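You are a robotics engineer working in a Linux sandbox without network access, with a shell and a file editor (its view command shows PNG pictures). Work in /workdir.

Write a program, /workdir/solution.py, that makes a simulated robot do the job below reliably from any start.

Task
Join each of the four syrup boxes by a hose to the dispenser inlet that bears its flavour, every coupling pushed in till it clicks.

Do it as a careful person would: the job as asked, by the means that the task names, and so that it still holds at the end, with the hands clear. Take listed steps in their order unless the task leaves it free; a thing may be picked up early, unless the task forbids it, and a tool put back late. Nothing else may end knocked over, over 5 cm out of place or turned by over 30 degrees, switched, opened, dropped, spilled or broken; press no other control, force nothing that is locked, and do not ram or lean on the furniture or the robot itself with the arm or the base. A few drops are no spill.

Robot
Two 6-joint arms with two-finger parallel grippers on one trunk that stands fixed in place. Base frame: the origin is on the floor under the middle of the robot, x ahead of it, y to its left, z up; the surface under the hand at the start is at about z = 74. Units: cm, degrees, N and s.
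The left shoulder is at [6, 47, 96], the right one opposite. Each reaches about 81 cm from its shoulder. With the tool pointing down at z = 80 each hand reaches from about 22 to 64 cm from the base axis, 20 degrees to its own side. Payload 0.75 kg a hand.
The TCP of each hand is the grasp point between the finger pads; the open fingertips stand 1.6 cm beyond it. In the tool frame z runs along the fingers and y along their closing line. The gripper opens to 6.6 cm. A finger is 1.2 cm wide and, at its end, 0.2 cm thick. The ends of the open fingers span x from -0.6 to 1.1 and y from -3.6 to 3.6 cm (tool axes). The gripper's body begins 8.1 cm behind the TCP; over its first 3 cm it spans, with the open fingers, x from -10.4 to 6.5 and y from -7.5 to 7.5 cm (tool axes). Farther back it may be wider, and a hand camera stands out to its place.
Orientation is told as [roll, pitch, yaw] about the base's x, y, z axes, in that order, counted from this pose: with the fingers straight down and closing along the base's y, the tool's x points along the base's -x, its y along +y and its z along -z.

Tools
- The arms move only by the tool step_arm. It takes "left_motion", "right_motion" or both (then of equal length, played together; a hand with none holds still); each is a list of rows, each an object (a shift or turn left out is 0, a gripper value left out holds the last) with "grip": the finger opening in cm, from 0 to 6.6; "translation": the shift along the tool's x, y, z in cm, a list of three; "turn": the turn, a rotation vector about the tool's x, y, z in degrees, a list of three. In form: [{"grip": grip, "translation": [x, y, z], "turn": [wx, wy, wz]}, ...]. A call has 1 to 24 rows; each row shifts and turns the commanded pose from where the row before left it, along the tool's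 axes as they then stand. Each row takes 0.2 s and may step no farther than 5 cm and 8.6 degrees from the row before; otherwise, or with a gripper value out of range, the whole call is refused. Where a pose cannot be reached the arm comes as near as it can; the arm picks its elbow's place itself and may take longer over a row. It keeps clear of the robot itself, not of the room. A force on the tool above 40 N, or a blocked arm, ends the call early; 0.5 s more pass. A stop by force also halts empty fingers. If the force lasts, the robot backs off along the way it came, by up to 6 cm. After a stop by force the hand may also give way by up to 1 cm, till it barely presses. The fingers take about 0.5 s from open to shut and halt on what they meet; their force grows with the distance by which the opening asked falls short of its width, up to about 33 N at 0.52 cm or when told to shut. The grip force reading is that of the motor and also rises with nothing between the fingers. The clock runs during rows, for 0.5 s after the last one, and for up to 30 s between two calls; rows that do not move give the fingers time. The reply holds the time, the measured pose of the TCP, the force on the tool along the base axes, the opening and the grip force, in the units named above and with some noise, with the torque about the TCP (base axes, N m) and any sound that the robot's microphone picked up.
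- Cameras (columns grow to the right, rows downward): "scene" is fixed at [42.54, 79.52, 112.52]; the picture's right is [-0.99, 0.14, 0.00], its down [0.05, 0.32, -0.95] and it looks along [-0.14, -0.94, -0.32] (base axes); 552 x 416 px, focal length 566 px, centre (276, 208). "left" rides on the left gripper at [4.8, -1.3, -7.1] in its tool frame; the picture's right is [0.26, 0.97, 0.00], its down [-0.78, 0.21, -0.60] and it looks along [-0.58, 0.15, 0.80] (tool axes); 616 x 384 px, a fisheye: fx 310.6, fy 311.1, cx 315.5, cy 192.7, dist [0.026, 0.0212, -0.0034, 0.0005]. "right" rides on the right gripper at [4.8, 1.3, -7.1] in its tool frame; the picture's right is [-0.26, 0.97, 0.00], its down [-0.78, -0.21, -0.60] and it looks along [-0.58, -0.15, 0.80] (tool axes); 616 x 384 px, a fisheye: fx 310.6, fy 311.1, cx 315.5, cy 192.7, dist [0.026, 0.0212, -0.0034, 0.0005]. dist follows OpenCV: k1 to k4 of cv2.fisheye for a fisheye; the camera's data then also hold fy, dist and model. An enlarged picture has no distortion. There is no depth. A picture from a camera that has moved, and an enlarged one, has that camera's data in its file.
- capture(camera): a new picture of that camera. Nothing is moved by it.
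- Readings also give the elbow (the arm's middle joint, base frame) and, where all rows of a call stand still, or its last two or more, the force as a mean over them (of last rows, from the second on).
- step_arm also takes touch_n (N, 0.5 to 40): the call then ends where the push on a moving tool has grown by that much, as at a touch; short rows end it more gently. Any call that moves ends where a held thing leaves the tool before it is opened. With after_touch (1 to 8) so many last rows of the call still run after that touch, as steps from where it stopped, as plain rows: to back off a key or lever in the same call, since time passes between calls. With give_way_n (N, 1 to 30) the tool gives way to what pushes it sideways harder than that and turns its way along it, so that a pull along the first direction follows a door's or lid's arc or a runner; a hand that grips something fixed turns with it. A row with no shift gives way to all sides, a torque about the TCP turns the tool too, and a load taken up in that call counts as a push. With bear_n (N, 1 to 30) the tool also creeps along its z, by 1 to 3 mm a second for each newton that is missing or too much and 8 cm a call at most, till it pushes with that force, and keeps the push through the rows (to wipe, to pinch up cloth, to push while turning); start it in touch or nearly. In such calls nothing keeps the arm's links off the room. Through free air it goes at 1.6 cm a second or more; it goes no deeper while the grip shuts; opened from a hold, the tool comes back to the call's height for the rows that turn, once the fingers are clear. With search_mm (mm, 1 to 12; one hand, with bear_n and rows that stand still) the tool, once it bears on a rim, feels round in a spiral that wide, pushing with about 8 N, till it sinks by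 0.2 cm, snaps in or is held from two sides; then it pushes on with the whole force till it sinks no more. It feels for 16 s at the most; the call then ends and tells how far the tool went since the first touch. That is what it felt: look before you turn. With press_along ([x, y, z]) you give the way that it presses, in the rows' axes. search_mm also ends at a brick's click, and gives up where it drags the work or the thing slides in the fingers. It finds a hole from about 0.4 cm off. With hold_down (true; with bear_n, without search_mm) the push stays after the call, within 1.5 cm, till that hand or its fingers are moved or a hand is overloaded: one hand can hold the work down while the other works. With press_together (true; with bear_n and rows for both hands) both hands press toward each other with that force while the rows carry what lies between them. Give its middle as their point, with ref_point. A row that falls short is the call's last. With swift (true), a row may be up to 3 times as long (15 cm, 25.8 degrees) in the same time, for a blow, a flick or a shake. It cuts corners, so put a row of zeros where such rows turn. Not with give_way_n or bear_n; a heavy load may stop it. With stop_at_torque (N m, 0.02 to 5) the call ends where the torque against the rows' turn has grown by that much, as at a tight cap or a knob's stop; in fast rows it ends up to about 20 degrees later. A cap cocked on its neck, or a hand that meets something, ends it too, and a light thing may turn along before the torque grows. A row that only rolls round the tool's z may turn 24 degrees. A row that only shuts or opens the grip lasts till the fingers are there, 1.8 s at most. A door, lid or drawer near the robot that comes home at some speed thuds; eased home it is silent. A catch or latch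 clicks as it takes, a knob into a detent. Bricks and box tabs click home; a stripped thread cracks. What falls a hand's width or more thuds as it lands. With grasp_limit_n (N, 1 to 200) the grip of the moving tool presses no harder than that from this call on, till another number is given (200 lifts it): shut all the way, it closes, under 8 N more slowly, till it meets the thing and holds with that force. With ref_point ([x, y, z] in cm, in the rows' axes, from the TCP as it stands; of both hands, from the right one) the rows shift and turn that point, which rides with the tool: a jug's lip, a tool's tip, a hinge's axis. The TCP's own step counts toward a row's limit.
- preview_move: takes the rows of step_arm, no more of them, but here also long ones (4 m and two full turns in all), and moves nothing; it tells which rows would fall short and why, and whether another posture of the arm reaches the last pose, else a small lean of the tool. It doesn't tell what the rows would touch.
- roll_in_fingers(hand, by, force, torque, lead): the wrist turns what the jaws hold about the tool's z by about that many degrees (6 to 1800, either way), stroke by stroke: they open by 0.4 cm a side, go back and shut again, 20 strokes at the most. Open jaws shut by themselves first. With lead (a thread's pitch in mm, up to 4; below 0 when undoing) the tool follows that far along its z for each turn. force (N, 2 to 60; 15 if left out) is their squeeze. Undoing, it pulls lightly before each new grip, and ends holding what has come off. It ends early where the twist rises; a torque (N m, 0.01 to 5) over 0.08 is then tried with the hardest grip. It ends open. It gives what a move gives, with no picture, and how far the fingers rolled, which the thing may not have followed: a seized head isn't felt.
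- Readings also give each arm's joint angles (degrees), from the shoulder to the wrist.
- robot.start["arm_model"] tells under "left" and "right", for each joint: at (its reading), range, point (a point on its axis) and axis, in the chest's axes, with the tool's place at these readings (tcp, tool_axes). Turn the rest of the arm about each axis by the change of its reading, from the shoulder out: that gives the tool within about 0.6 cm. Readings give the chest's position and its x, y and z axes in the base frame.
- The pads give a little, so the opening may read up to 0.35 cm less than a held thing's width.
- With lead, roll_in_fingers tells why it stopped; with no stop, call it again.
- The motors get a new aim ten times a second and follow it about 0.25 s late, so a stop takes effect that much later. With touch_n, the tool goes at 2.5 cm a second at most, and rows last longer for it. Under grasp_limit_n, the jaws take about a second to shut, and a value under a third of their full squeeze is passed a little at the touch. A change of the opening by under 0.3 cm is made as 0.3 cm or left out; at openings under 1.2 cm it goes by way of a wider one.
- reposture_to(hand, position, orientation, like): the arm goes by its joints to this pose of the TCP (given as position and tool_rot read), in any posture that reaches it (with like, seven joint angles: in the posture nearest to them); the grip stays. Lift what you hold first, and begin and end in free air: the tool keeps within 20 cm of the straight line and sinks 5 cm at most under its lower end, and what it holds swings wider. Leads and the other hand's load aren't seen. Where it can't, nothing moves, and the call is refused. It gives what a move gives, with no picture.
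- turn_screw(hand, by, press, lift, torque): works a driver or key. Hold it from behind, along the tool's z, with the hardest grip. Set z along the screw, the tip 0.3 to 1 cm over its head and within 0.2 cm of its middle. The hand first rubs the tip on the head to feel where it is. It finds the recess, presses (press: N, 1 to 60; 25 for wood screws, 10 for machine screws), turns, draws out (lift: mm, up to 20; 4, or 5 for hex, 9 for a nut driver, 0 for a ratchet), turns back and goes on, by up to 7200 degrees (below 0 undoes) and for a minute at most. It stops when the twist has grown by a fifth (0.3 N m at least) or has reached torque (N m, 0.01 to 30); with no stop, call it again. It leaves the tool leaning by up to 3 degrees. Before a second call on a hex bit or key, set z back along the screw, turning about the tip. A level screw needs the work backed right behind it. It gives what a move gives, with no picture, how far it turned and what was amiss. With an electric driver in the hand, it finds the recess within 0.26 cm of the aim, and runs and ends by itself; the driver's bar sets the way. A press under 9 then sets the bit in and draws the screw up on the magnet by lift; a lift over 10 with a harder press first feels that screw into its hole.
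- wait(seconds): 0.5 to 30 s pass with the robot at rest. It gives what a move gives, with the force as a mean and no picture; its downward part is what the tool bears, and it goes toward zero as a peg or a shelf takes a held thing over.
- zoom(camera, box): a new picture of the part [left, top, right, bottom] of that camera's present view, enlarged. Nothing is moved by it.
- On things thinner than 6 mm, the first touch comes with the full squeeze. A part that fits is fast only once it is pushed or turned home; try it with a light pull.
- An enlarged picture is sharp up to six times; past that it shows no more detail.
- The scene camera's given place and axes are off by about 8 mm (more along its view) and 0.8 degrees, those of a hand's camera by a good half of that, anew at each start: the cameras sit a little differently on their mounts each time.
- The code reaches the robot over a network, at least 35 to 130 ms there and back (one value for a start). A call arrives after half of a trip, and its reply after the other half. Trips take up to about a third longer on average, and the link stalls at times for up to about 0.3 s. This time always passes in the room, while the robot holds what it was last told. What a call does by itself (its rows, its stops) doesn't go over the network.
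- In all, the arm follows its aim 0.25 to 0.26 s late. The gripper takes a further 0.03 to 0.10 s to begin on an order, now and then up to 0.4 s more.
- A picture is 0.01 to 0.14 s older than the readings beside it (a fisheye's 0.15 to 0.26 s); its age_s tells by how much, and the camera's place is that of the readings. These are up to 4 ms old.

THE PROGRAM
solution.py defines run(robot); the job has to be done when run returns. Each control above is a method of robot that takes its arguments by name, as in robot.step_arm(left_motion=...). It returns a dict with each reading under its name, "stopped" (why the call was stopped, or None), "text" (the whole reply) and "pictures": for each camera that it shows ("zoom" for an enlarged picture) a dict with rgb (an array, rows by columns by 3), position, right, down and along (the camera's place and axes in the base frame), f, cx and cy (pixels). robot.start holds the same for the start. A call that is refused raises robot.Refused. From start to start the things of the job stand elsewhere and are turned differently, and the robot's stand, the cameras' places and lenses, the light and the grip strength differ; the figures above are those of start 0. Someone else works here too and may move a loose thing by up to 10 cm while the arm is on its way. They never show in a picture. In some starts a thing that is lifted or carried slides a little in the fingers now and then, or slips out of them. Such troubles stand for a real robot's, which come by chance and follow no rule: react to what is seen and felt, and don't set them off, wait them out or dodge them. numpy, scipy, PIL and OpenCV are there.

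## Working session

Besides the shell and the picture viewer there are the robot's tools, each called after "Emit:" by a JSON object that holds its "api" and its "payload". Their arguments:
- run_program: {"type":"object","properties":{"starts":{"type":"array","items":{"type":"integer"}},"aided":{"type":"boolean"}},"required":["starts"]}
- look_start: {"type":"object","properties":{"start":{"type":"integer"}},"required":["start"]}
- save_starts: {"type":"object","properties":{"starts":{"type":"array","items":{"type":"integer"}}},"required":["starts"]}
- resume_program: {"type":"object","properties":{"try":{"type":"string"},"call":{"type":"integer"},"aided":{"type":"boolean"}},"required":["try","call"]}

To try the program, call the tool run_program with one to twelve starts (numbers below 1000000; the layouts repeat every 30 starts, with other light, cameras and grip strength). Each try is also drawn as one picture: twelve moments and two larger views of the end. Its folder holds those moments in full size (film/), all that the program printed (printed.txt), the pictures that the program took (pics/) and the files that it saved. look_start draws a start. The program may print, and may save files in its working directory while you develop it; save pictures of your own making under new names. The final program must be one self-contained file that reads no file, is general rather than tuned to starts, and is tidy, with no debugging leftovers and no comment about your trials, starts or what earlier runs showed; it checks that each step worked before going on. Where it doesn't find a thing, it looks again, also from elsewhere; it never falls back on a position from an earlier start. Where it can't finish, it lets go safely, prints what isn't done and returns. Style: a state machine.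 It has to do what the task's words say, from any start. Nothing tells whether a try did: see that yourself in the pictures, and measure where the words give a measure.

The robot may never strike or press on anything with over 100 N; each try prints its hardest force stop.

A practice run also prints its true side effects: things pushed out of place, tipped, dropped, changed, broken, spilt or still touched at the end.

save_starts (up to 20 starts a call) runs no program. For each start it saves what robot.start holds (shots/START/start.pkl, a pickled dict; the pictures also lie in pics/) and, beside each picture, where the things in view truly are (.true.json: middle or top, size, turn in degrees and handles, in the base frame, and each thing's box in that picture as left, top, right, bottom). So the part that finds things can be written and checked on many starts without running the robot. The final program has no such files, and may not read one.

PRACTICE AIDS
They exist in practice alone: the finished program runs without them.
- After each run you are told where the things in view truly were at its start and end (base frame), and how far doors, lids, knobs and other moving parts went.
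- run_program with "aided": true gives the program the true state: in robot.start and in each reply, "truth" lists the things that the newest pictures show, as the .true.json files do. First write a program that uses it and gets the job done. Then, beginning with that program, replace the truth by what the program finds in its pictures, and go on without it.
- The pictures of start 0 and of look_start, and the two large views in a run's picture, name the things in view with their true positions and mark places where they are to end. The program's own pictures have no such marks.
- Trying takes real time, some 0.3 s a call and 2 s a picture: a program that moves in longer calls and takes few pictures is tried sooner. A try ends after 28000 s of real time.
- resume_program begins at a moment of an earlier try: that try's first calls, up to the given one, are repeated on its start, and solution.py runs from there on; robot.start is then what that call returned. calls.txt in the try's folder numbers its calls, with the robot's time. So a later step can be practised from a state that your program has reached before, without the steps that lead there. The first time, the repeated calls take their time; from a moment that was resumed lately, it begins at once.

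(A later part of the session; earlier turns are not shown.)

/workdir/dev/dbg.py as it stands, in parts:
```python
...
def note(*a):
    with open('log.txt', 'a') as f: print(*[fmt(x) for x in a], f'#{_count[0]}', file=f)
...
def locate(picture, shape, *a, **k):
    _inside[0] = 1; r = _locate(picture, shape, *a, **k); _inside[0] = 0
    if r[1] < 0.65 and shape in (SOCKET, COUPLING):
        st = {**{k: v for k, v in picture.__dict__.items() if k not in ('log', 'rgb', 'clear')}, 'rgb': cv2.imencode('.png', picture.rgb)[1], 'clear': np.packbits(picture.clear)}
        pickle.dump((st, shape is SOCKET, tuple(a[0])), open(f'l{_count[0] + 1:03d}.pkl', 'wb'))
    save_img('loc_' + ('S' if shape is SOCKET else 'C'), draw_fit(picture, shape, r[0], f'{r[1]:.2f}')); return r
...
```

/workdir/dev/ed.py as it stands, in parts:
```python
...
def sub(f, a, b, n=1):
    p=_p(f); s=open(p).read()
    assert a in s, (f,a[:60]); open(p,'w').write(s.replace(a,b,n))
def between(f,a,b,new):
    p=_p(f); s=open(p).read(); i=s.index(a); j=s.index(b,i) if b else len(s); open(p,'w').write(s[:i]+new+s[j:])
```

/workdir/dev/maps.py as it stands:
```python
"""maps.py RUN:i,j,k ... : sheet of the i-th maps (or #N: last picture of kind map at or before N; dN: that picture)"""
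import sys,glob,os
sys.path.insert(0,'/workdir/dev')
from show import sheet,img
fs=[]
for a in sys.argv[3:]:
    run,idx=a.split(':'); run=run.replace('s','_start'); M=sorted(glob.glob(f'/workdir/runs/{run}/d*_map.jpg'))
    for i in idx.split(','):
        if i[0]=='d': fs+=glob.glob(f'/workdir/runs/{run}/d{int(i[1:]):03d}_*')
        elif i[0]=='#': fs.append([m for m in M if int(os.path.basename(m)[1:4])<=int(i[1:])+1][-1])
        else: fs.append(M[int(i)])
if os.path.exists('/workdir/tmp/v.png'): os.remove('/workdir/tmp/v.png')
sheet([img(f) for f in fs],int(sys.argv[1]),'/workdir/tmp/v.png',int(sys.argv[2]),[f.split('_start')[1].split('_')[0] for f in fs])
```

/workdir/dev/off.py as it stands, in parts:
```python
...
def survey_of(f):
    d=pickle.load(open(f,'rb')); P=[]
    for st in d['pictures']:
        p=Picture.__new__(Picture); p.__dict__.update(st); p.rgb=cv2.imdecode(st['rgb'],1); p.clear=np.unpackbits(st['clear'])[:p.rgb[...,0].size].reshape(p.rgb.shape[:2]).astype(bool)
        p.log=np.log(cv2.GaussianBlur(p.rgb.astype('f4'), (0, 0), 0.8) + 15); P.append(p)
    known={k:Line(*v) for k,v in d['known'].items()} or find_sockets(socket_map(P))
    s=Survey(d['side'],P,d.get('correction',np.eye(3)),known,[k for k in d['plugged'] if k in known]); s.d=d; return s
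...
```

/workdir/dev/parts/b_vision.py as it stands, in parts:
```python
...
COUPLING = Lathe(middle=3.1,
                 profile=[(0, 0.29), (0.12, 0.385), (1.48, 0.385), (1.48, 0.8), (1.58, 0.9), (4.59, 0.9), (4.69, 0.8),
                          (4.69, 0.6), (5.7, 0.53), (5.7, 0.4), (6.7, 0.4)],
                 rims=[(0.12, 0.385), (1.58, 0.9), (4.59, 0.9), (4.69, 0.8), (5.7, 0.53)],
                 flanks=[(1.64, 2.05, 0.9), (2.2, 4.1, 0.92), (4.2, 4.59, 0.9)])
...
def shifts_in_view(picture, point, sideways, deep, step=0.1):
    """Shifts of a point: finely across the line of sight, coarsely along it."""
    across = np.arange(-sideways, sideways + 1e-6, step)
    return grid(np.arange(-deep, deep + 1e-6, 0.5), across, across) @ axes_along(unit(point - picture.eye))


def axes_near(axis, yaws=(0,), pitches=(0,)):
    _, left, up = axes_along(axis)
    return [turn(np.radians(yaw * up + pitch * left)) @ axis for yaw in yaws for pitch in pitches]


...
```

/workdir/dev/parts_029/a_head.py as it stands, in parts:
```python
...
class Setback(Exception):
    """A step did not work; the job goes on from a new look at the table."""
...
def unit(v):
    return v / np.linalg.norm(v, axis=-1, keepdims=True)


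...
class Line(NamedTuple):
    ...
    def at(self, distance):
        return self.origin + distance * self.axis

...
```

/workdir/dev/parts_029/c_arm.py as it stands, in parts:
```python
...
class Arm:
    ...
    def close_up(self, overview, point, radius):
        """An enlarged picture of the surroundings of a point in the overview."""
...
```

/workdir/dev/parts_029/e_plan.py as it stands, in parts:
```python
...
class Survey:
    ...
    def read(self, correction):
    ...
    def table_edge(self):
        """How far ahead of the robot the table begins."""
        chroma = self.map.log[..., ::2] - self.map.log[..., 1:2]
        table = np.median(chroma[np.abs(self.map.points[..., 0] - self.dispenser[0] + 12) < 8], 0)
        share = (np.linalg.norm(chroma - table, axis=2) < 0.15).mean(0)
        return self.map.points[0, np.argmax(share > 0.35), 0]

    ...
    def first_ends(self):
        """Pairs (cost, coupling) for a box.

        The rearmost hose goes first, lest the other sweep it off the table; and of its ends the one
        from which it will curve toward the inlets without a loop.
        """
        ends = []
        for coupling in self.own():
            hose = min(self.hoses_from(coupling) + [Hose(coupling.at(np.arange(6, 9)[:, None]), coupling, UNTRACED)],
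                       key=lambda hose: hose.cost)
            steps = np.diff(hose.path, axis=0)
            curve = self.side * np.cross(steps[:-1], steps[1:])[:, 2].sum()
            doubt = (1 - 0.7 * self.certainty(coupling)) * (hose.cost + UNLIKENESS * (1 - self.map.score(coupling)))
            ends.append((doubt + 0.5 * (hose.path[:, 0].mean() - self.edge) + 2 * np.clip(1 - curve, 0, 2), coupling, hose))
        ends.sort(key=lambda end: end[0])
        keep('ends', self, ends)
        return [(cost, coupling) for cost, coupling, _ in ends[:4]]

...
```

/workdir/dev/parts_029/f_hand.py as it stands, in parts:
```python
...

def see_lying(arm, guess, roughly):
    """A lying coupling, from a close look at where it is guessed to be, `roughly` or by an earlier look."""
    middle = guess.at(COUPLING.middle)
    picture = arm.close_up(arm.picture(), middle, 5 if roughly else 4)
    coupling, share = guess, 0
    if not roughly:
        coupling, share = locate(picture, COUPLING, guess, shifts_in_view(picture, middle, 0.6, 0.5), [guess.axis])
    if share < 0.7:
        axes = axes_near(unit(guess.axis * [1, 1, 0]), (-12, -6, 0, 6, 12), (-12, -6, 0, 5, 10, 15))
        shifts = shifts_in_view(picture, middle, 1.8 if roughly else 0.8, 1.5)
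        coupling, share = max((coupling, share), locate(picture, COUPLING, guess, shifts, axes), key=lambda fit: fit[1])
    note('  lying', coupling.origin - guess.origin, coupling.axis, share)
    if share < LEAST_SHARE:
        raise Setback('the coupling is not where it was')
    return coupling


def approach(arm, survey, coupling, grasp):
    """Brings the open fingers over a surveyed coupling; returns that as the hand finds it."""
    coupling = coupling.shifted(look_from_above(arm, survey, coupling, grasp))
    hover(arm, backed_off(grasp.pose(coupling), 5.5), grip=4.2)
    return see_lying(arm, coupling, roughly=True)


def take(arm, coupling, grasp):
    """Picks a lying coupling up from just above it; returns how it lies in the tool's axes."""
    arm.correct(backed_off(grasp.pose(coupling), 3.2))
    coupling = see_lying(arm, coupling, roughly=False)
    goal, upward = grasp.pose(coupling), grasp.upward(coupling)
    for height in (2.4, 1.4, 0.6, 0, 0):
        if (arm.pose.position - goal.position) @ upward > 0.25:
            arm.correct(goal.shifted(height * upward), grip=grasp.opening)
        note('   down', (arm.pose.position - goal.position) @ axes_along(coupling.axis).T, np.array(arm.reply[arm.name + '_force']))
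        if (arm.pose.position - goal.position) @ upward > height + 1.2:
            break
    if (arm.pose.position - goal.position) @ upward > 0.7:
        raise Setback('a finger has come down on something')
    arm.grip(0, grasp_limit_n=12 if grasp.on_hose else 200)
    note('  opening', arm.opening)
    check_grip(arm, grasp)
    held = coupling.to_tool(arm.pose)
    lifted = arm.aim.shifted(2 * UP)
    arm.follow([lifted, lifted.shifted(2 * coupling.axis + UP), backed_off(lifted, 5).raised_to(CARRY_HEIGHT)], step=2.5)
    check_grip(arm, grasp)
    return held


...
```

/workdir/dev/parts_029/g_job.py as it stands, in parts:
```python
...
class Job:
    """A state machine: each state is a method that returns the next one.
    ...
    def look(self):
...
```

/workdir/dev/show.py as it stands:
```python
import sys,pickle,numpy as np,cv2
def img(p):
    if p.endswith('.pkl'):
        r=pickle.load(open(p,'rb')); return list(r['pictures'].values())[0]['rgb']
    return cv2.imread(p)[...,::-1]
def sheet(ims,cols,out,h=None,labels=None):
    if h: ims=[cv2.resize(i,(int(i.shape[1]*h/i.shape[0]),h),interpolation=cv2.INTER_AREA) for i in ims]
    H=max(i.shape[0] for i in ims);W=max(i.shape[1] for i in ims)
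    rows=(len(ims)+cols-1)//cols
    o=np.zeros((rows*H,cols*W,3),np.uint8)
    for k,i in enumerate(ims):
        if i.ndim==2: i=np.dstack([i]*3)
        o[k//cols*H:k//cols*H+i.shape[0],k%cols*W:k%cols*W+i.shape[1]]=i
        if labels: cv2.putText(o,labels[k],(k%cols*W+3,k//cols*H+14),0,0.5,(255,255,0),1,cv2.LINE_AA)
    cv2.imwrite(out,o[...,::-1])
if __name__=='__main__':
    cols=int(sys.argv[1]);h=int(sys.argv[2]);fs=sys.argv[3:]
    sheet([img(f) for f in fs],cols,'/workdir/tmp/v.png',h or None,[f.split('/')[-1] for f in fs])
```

View /workdir/tmp/v.png

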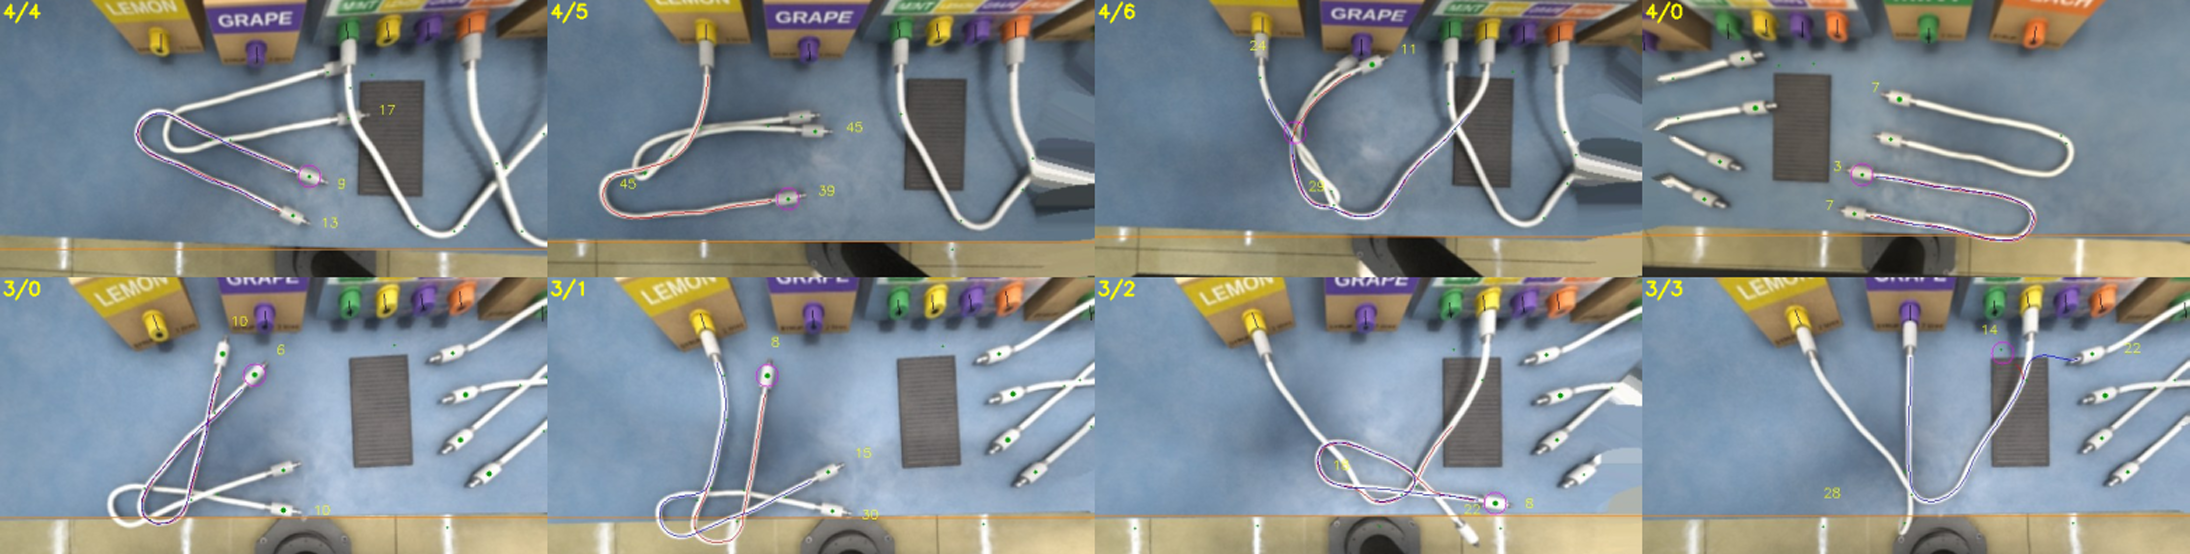

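```bash
cd /workdir; python3 - <<'E'
exec(open('dev/ed.py').read())
between('f_hand.py','def see_lying','def approach','''def see_lying(arm, guess, shape, roughly):
    """A lying coupling or stretch of hose, from a close look at where it is guessed to be, `roughly` or by an earlier look."""
    middle, level = guess.at(shape.middle), unit(guess.axis * [1, 1, 0])
    picture = arm.close_up(arm.picture(), middle, 5 if roughly else 4)
    axes = axes_near(level, (-12, -6, 0, 6, 12), (-12, -6, 0, 5, 10, 15))
    for sideways, deep, axes in [(1.8, 1.5, axes), (3, 2, axes)] if roughly else [(0.6, 0.5, [guess.axis]), (0.8, 1.5, axes)]:
        found, share = locate(picture, shape, guess, shifts_in_view(picture, middle, sideways, deep), axes)
        note('  lying', found.origin - guess.origin, found.axis, share)
        if share > 0.7 and found.at(shape.middle)[2] < middle[2] + 2.3:
            return found
    raise Setback('the coupling does not lie open where it was')


''')
sub('f_hand.py','see_lying(arm, coupling, roughly=True)','see_lying(arm, coupling, COUPLING, roughly=True)')
sub('f_hand.py','see_lying(arm, coupling, roughly=False)','see_lying(arm, coupling, COUPLING, roughly=False)')
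sub('f_hand.py','> height + 1.2:','> height + 0.75:')
sub('e_plan.py','''        chroma = self.map.log[..., ::2] - self.map.log[..., 1:2]
        table = np.median(chroma[np.abs(self.map.points[..., 0] - self.dispenser[0] + 12) < 8], 0)
        share = (np.linalg.norm(chroma - table, axis=2) < 0.15).mean(0)
''','''        colour = self.map.log - self.map.log[..., 1:2] * [1, 0.85, 1]
        table = np.median(colour[np.abs(self.map.points[..., 0] - self.dispenser[0] + 12) < 8], 0)
        share = (np.linalg.norm(colour - table, axis=2) < 0.15).mean(0)
''')
sub('e_plan.py','0.5 * (hose.path[:, 0].mean() - self.edge) + 2 * np.clip(1 - curve, 0, 2)','1.2 * (hose.path[:, 0].mean() - self.edge) + 4 * np.clip(1 + curve, 0, 2)')
E
cat > tmp/x1.py <<'E'
Job.MOST_ROUNDS = 7
E
dev/build.sh dev/dbg.py tmp/x1.py; cat > tmp/t36.py <<'E'
exec(open('/workdir/dev/off.py').read())
for st in range(12):
    F=sorted(glob.glob(f'runs/029_start{st}/s*.pkl')); r=[]
    for f in [F[0],F[1],F[len(F)//2],F[-1]]:
        s=survey_of(f); r.append(round(s.dispenser[0]-s.edge,1))
    print(st,*r)
E
python3 tmp/t36.py
```

```text
0 28.9 28.3 28.1 28.5
1 30.3 30.5 29.3 29.1
2 27.1 27.5 27.5 28.9
3 28.9 28.9 28.7 28.9
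4 28.3 28.1 28.5 27.9
5 27.9 27.5 28.1 28.1
6 29.1 28.9 27.5 28.5
7 28.9 28.3 28.3 29.1
8 30.1 29.3 28.3 28.3
9 28.5 28.7 30.1 28.5
10 28.3 28.1 28.1 29.3
11 29.3 29.1 26.9 27.7
```

Emit:
{"api": "run_program", "payload": {"starts": [1,2,10,11,13,19], "aided": true}}

```text
start 1: the program ran to its end; ended at 384 s after 296 calls; force stops 0; side effects: none; picture: runs/030_start1/film.png
truly, at the start (base frame, cm): syrup hose middle [29.7, 13.8, 74.5]; hose coupling middle [27.5, -2.1, 74.9], turned -178.0 degrees; hose coupling middle [33.9, -1.7, 74.9], turned -180.0 degrees; syrup hose middle [46.6, 16.6, 74.5]; hose coupling middle [39.8, 2.3, 74.9], turned 161.0 degrees; hose coupling middle [45.9, 0.3, 74.9], turned 161.0 degrees; syrup hose middle [29.7, -43.0, 74.8]; hose coupling middle [27.9, -26.8, 74.9], turned -3.0 degrees; hose coupling middle [33.9, -27.7, 74.9], turned -14.0 degrees; syrup hose middle [38.3, -37.1, 74.5]; hose coupling middle [40.9, -20.9, 74.9], turned 164.0 degrees; hose coupling middle [47.0, -23.9, 74.9], turned 160.0 degrees; drip mat middle [40.5, -11.5, 74.2], turned -89.0 degrees; grape syrup box middle [62.9, 9.0, 79.7], turned -90.0 degrees; syrup dispenser middle [62.9, -10.0, 89.0], turned -90.0 degrees; mint syrup box middle [61.9, -29.8, 79.7], turned -93.0 degrees
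truly, at the end (base frame, cm): syrup hose middle [36.9, 7.7, 77.4]; hose coupling middle [49.2, 24.2, 78.2], turned -88.0 degrees; hose coupling middle [49.9, -7.5, 78.2], turned 89.0 degrees; syrup hose middle [46.0, 17.2, 74.5]; hose coupling middle [39.6, 3.0, 74.9], turned -13.0 degrees; hose coupling middle [45.9, 0.4, 74.9], turned 164.0 degrees; syrup hose middle [29.7, -43.0, 74.8]; hose coupling middle [27.9, -26.8, 74.9], turned -3.0 degrees; hose coupling middle [33.9, -27.7, 74.9], turned -14.0 degrees; syrup hose middle [38.3, -37.1, 74.5]; hose coupling middle [40.9, -20.9, 74.9], turned 164.0 degrees; hose coupling middle [47.0, -23.9, 74.9], turned 160.0 degrees; peach syrup box middle [62.9, -43.5, 79.7], turned -90.0 degrees; mint syrup box middle [61.9, -29.8, 79.7], turned -93.0 degrees; drip mat middle [39.4, -11.4, 74.2], turned -90.0 degrees; lemon syrup box middle [62.1, 25.7, 79.7], turned -84.0 degrees
rounds 8 setbacks 0 plugged 2
Not done: no coupling has clicked into the grape box.
Not done: no coupling has clicked into the grape inlet.
Not done: no coupling has clicked into the mint box.
Not done: no coupling has clicked into the mint inlet.
Not done: no coupling has clicked into the peach box.
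Not done: no coupling has clicked into the peach inlet.

start 2: the program ran to its end; ended at 465 s after 349 calls; force stops 0; side effects: none; picture: runs/030_start2/film.png
truly, at the start (base frame, cm): syrup hose middle [22.4, 23.3, 73.7]; hose coupling middle [24.6, 8.3, 75.1], turned -5.0 degrees; hose coupling middle [27.5, 8.3, 74.9], turned 22.0 degrees; syrup hose middle [41.8, 23.3, 74.5]; hose coupling middle [40.3, 7.4, 74.9], turned 5.0 degrees; hose coupling middle [44.4, 7.7, 74.9], turned -177.0 degrees; syrup hose middle [27.9, -35.7, 74.5]; hose coupling middle [28.0, -19.9, 74.9], turned -14.0 degrees; hose coupling middle [32.0, -20.3, 74.9], turned 177.0 degrees; syrup hose middle [45.3, -29.3, 74.5]; hose coupling middle [39.0, -14.3, 74.9], turned -166.0 degrees; hose coupling middle [44.0, -13.5, 74.9], turned -163.0 degrees; drip mat middle [38.3, -4.4, 74.2], turned -94.0 degrees; mint syrup box middle [61.4, -23.5, 79.7], turned -90.0 degrees; peach syrup box middle [61.9, -42.1, 79.7], turned -103.0 degrees; grape syrup box middle [62.1, 15.2, 79.7], turned -90.0 degrees
truly, at the end (base frame, cm): syrup hose middle [37.0, 12.8, 77.4]; hose coupling middle [49.9, -2.4, 78.2], turned -89.0 degrees; hose coupling middle [49.1, 29.4, 78.2], turned 90.0 degrees; syrup hose middle [32.1, 10.1, 76.6]; hose coupling middle [49.1, 15.3, 78.2], turned 90.0 degrees; hose coupling middle [33.1, -9.3, 74.9], turned -2.0 degrees; syrup hose middle [27.9, -35.7, 74.5]; hose coupling middle [28.0, -19.9, 74.9], turned -14.0 degrees; hose coupling middle [32.0, -20.3, 74.9], turned 177.0 degrees; syrup hose middle [45.3, -29.3, 74.5]; hose coupling middle [39.0, -14.3, 74.9], turned -166.0 degrees; hose coupling middle [44.0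, -13.5, 74.9], turned -163.0 degrees; peach syrup box middle [61.9, -42.1, 79.7], turned -103.0 degrees; lemon syrup box middle [62.1, 29.3, 79.7], turned -91.0 degrees; mint syrup box middle [61.4, -23.5, 79.7], turned -90.0 degrees
rounds 8 setbacks 1 plugged 3
Not done: no coupling has clicked into the grape inlet.
Not done: no coupling has clicked into the mint box.
Not done: no coupling has clicked into the mint inlet.
Not done: no coupling has clicked into the peach box.
Not done: no coupling has clicked into the peach inlet.

start 10: the program ran to its end; ended at 408 s after 318 calls; force stops 0; side effects: none; picture: runs/030_start10/film.png
truly, at the start (base frame, cm): syrup hose middle [23.5, 16.7, 74.5]; hose coupling middle [21.3, 0.8, 74.9], turned -178.0 degrees; hose coupling middle [27.6, 1.1, 74.9], turned -180.0 degrees; syrup hose middle [37.2, 19.4, 74.5]; hose coupling middle [34.0, 3.6, 74.9], turned 179.0 degrees; hose coupling middle [40.4, 3.6, 74.9], turned 177.0 degrees; syrup hose middle [25.1, -42.8, 74.7]; hose coupling middle [22.8, -26.5, 74.9], turned -2.0 degrees; hose coupling middle [29.4, -27.7, 74.9], turned -1.0 degrees; syrup hose middle [32.8, -36.8, 74.7]; hose coupling middle [33.5, -21.0, 74.9], turned -18.0 degrees; hose coupling middle [39.9, -21.9, 74.9], turned 164.0 degrees; drip mat middle [35.6, -10.0, 74.2], turned -91.0 degrees; mint syrup box middle [57.9, -30.0, 79.7], turned -90.0 degrees; grape syrup box middle [56.7, 10.2, 79.7], turned -91.0 degrees; syrup dispenser middle [57.9, -10.0, 89.0], turned -90.0 degrees
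truly, at the end (base frame, cm): syrup hose middle [30.1, 7.4, 76.1]; hose coupling middle [44.9, -7.5, 78.2], turned 90.0 degrees; hose coupling middle [42.5, 23.6, 78.2], turned -91.0 degrees; syrup hose middle [26.7, 9.5, 75.4]; hose coupling middle [43.7, 10.5, 78.2], turned 95.0 degrees; hose coupling middle [29.7, -7.2, 75.4], turned -136.0 degrees; syrup hose middle [25.1, -42.8, 74.7]; hose coupling middle [22.8, -26.5, 74.9], turned -2.0 degrees; hose coupling middle [29.4, -27.7, 74.9], turned -1.0 degrees; syrup hose middle [32.8, -36.8, 74.7]; hose coupling middle [33.5, -21.0, 74.9], turned -18.0 degrees; hose coupling middle [39.9, -21.9, 74.9], turned 164.0 degrees; peach syrup box middle [57.9, -43.5, 79.7], turned -90.0 degrees; mint syrup box middle [57.9, -30.0, 79.7], turned -90.0 degrees; lemon syrup box middle [55.6, 23.7, 79.7], turned -90.0 degrees; drip mat middle [35.7, -10.2, 74.2], turned -91.0 degrees
rounds 8 setbacks 0 plugged 3
Not done: no coupling has clicked into the grape inlet.
Not done: no coupling has clicked into the mint box.
Not done: no coupling has clicked into the mint inlet.
Not done: no coupling has clicked into the peach box.
Not done: no coupling has clicked into the peach inlet.

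start 11: the program crashed; ended at 268 s after 193 calls; force stops 0; side effects: none; picture: runs/030_start11/film.png
truly, at the start (base frame, cm): syrup hose middle [31.9, 36.7, 74.5]; hose coupling middle [33.8, 20.7, 74.9], turned -162.0 degrees; hose coupling middle [39.9, 22.6, 74.9], turned -163.0 degrees; syrup hose middle [50.4, 32.3, 74.5]; hose coupling middle [45.3, 16.9, 74.9], turned 172.0 degrees; hose coupling middle [51.7, 16.2, 74.9], turned 170.0 degrees; syrup hose middle [35.5, -24.2, 74.5]; hose coupling middle [31.9, -8.5, 74.9], turned -179.0 degrees; hose coupling middle [38.3, -8.3, 74.9], turned 180.0 degrees; syrup hose middle [52.2, -21.4, 74.5]; hose coupling middle [46.1, -6.9, 74.9], turned -162.0 degrees; hose coupling middle [52.1, -4.9, 74.9], turned -163.0 degrees; drip mat middle [44.7, 5.5, 74.2], turned -88.0 degrees; mint syrup box middle [67.9, -15.0, 79.7], turned -90.0 degrees; peach syrup box middle [66.4, -29.7, 79.7], turned -94.0 degrees; syrup dispenser middle [67.9, 5.0, 89.0], turned -90.0 degrees
truly, at the end (base frame, cm): syrup hose middle [31.9, 36.7, 74.5]; hose coupling middle [33.8, 20.7, 74.9], turned -162.0 degrees; hose coupling middle [39.9, 22.6, 74.9], turned -163.0 degrees; syrup hose middle [50.4, 32.3, 74.5]; hose coupling middle [45.3, 16.9, 74.9], turned 172.0 degrees; hose coupling middle [51.7, 16.2, 74.9], turned 170.0 degrees; syrup hose middle [41.9, -15.1, 76.3]; hose coupling middle [53.4, -28.7, 78.2], turned -92.0 degrees; hose coupling middle [54.8, -2.6, 78.2], turned 83.0 degrees; syrup hose middle [52.2, -21.5, 74.5]; hose coupling middle [46.0, -6.9, 74.9], turned -162.0 degrees; hose coupling middle [52.4, -5.1, 74.9], turned -165.0 degrees; drip mat middle [44.7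, 5.5, 74.2], turned -88.0 degrees; peach syrup box middle [66.5, -29.7, 79.7], turned -94.0 degrees
Traceback (most recent call last):
  File "solution.py", line 1549, in run
    Job(robot).run()
    ~~~~~~~~~~~~~~^^
  File "solution.py", line 1358, in run
    state = state()
  File "solution.py", line 1480, in go_to_coupling
    found = approach(self.arm, self.survey, self.coupling, self.grasp)
  File "solution.py", line 1129, in approach
    return see_lying(arm, coupling, COUPLING, roughly=True)
  File "solution.py", line 1118, in see_lying
    found, share = locate(picture, shape, guess, shifts_in_view(picture, middle, sideways, deep), axes)
                   ~~~~~~^^^^^^^^^^^^^^^^^^^^^^^^^^^^^^^^^^^^^^^^^^^^^^^^^^^^^^^^^^^^^^^^^^^^^^^^^^^^^^
  File "solution.py", line 1572, in locate
    _inside[0] = 1; r = _locate(picture, shape, *a, **k); _inside[0] = 0
                        ~~~~~~~^^^^^^^^^^^^^^^^^^^^^^^^^
  File "solution.py", line 318, in locate
    for count, start in enumerate(likely_lines(picture, shape, guess, shifts, axes, blur)[:12]):
                                  ~~~~~~~~~~~~^^^^^^^^^^^^^^^^^^^^^^^^^^^^^^^^^^^^^^^^^^^
  File "solution.py", line 264, in likely_lines
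    scores = sample(tensor, pixels).reshape(len(shifts), -1) @ np.c_[nx * nx - ny * ny, 2 * nx * ny].ravel() / len(points)
             ~~~~~~^^^^^^^^^^^^^^^^
  File "solution.py", line 162, in sample
    return cv2.remap(image, (pixels - 0.5).astype('f4'), None, cv2.INTER_LINEAR, borderMode=cv2.BORDER_REPLICATE)
           ~~~~~~~~~^^^^^^^^^^^^^^^^^^^^^^^^^^^^^^^^^^^^^^^^^^^^^^^^^^^^^^^^^^^^^^^^^^^^^^^^^^^^^^^^^^^^^^^^^^^^^
cv2.error: OpenCV(4.12.0) /io/opencv/modules/imgproc/src/imgwarp.cpp:1713: error: (-215:Assertion failed) dst.cols < SHRT_MAX && dst.rows < SHRT_MAX && src.cols < SHRT_MAX && src.rows < SHRT_MAX in function 'remap'

start 13: the program ran to its end; ended at 405 s after 310 calls; force stops 0; side effects: none; picture: runs/030_start13/film.png
truly, at the start (base frame, cm): syrup hose middle [26.3, 17.8, 74.5]; hose coupling middle [23.9, 1.8, 74.9], turned -179.0 degrees; hose coupling middle [30.3, 2.1, 74.9], turned 180.0 degrees; syrup hose middle [38.6, 19.1, 74.5]; hose coupling middle [34.1, 3.6, 74.9], turned 174.0 degrees; hose coupling middle [40.5, 3.1, 74.9], turned 172.0 degrees; syrup hose middle [32.6, -40.4, 74.7]; hose coupling middle [24.1, -26.2, 74.9], turned 24.0 degrees; hose coupling middle [30.0, -25.1, 74.9], turned -50.0 degrees; syrup hose middle [40.0, -37.4, 74.7]; hose coupling middle [36.4, -22.4, 74.9], turned 177.0 degrees; hose coupling middle [42.7, -20.9, 74.9], turned -179.0 degrees; mint syrup box middle [57.9, -30.0, 79.7], turned -90.0 degrees; peach syrup box middle [54.7, -42.9, 79.7], turned -91.0 degrees; syrup dispenser middle [57.9, -10.0, 89.0], turned -90.0 degrees; drip mat middle [33.3, -10.0, 74.2], turned -81.0 degrees
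truly, at the end (base frame, cm): syrup hose middle [30.7, 7.4, 77.5]; hose coupling middle [41.0, 23.8, 78.2], turned -101.0 degrees; hose coupling middle [44.9, -7.5, 78.2], turned -96.0 degrees; syrup hose middle [27.4, 8.6, 75.7]; hose coupling middle [44.8, 10.6, 78.2], turned 88.0 degrees; hose coupling middle [29.4, -8.8, 75.3], turned -146.0 degrees; syrup hose middle [32.6, -40.4, 74.7]; hose coupling middle [24.1, -26.2, 74.9], turned 24.0 degrees; hose coupling middle [30.0, -25.1, 74.9], turned -50.0 degrees; syrup hose middle [40.0, -37.4, 74.7]; hose coupling middle [36.4, -22.4, 74.9], turned 177.0 degrees; hose coupling middle [42.7, -20.9, 74.9], turned -179.0 degrees; peach syrup box middle [54.7, -42.9, 79.7], turned -91.0 degrees; lemon syrup box middle [54.0, 23.8, 79.7], turned -90.0 degrees; mint syrup box middle [57.9, -30.0, 79.7], turned -90.0 degrees; drip mat middle [33.2, -10.0, 74.2], turned -81.0 degrees
rounds 8 setbacks 1 plugged 3
Not done: no coupling has clicked into the grape inlet.
Not done: no coupling has clicked into the mint box.
Not done: no coupling has clicked into the mint inlet.
Not done: no coupling has clicked into the peach box.
Not done: no coupling has clicked into the peach inlet.

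start 19: the program crashed; ended at 152 s after 106 calls; force stops 0; side effects: none; picture: runs/030_start19/film.png
truly, at the start (base frame, cm): syrup hose middle [31.4, 28.2, 74.5]; hose coupling middle [24.3, 13.8, 74.9], turned 162.0 degrees; hose coupling middle [30.5, 12.1, 74.9], turned 166.0 degrees; syrup hose middle [39.8, 26.3, 74.7]; hose coupling middle [36.4, 10.6, 74.9], turned -3.0 degrees; hose coupling middle [42.3, 10.5, 74.9], turned -3.0 degrees; syrup hose middle [25.0, -27.5, 74.5]; hose coupling middle [20.9, -11.9, 74.9], turned -177.0 degrees; hose coupling middle [27.2, -11.6, 74.9], turned -179.0 degrees; syrup hose middle [40.9, -29.7, 74.5]; hose coupling middle [34.1, -15.8, 74.9], turned -156.0 degrees; hose coupling middle [39.9, -13.1, 74.9], turned -158.0 degrees; mint syrup box middle [57.9, -20.0, 79.7], turned -90.0 degrees; peach syrup box middle [55.0, -33.6, 79.7], turned -87.0 degrees; syrup dispenser middle [57.9, 0.0, 89.0], turned -90.0 degrees; drip mat middle [35.1, 1.3, 74.2], turned -90.0 degrees
truly, at the end (base frame, cm): syrup hose middle [31.4, 28.2, 74.5]; hose coupling middle [24.3, 13.8, 74.9], turned 162.0 degrees; hose coupling middle [30.5, 12.1, 74.9], turned 166.0 degrees; syrup hose middle [39.8, 26.3, 74.7]; hose coupling middle [36.4, 10.6, 74.9], turned -3.0 degrees; hose coupling middle [42.3, 10.5, 74.9], turned -3.0 degrees; syrup hose middle [21.9, -33.2, 75.0]; hose coupling middle [24.0, -14.6, 74.9], turned -31.0 degrees; hose coupling middle [41.9, -34.2, 78.2], turned -93.0 degrees; syrup hose middle [40.9, -29.7, 74.5]; hose coupling middle [34.1, -15.8, 74.9], turned -156.0 degrees; hose coupling middle [39.9, -13.1, 74.9], turned -158.0 degrees; drip mat middle [35.1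, 1.3, 74.2], turned -90.0 degrees; mint syrup box middle [57.9, -20.0, 79.7], turned -90.0 degrees; lemon syrup box middle [55.9, 36.0, 79.7], turned -73.0 degrees; peach syrup box middle [55.0, -33.6, 79.7], turned -87.0 degrees
Traceback (most recent call last):
  File "solution.py", line 1549, in run
    Job(robot).run()
    ~~~~~~~~~~~~~~^^
  File "solution.py", line 1358, in run
    state = state()
  File "solution.py", line 1480, in go_to_coupling
    found = approach(self.arm, self.survey, self.coupling, self.grasp)
  File "solution.py", line 1129, in approach
    return see_lying(arm, coupling, COUPLING, roughly=True)
  File "solution.py", line 1118, in see_lying
    found, share = locate(picture, shape, guess, shifts_in_view(picture, middle, sideways, deep), axes)
                   ~~~~~~^^^^^^^^^^^^^^^^^^^^^^^^^^^^^^^^^^^^^^^^^^^^^^^^^^^^^^^^^^^^^^^^^^^^^^^^^^^^^^
  File "solution.py", line 1572, in locate
    _inside[0] = 1; r = _locate(picture, shape, *a, **k); _inside[0] = 0
                        ~~~~~~~^^^^^^^^^^^^^^^^^^^^^^^^^
  File "solution.py", line 318, in locate
    for count, start in enumerate(likely_lines(picture, shape, guess, shifts, axes, blur)[:12]):
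                                  ~~~~~~~~~~~~^^^^^^^^^^^^^^^^^^^^^^^^^^^^^^^^^^^^^^^^^^^
  File "solution.py", line 264, in likely_lines
    scores = sample(tensor, pixels).reshape(len(shifts), -1) @ np.c_[nx * nx - ny * ny, 2 * nx * ny].ravel() / len(points)
             ~~~~~~^^^^^^^^^^^^^^^^
  File "solution.py", line 162, in sample
    return cv2.remap(image, (pixels - 0.5).astype('f4'), None, cv2.INTER_LINEAR, borderMode=cv2.BORDER_REPLICATE)
           ~~~~~~~~~^^^^^^^^^^^^^^^^^^^^^^^^^^^^^^^^^^^^^^^^^^^^^^^^^^^^^^^^^^^^^^^^^^^^^^^^^^^^^^^^^^^^^^^^^^^^^
cv2.error: OpenCV(4.12.0) /io/opencv/modules/imgproc/src/imgwarp.cpp:1713: error: (-215:Assertion failed) dst.cols < SHRT_MAX && dst.rows < SHRT_MAX && src.cols < SHRT_MAX && src.rows < SHRT_MAX in function 'remap'
```

```bash
cd /workdir; python3 dev/sum.py 030 | cut -c1-400; python3 dev/maps.py 6 270 030s1:0,1,2,3,4,-2 030s2:0,1,2,3,4,-2 030s10:0,1,2,3,4,-2 030s13:0,1,2,3,4,-2 030s11:0,1,2 030s19:0,1
```

```text
== 030_start1
 | lb m8 L OK | li m24 L shift | li m28 L shift | li m18 L shift | li m17 L shift p6.6 | li m35 R OK || PAIRS ['leb lei', 'lo lo'] #70
== 030_start10
 | lb m8 L OK | li m25 L shift | li m33 R OK | gb m3 L OK | gi m22 L shift | gi m28 L shift || PAIRS ['grb lo', 'leb lei', 'lo lo'] #82
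== 030_start11
 | pb m8 R OK | pi m22 R OK | mb m1 L shift WRONG#47 !!go_to_coupling hoses no longer lie as they d #49 | mb m2 R WRONG#50 !!go_to_coupling hoses no longer lie as they d #52 | mb m9 R WRONG#53
== 030_start13
 | lb m8 L OK | li m21 L OK | gb m5 L OK | gi m21 L shift p4.1 !!pick finger has come down on something #64 | gi m16 L shift | gi m26 L shift || PAIRS ['grb lo', 'leb lei', 'lo lo'] #78
== 030_start19
 | pb m8 R OK | pi m19 R shift p3.3b
== 030_start2
 | lb m5 L OK | li m19 L OK(15,14) | gb m4 L OK | gi m22 L shift | gi m35 L shift | gi m7 R !!pick finger has come down on something #124 || PAIRS ['grb lo', 'leb lei', 'lo lo'] #128
```

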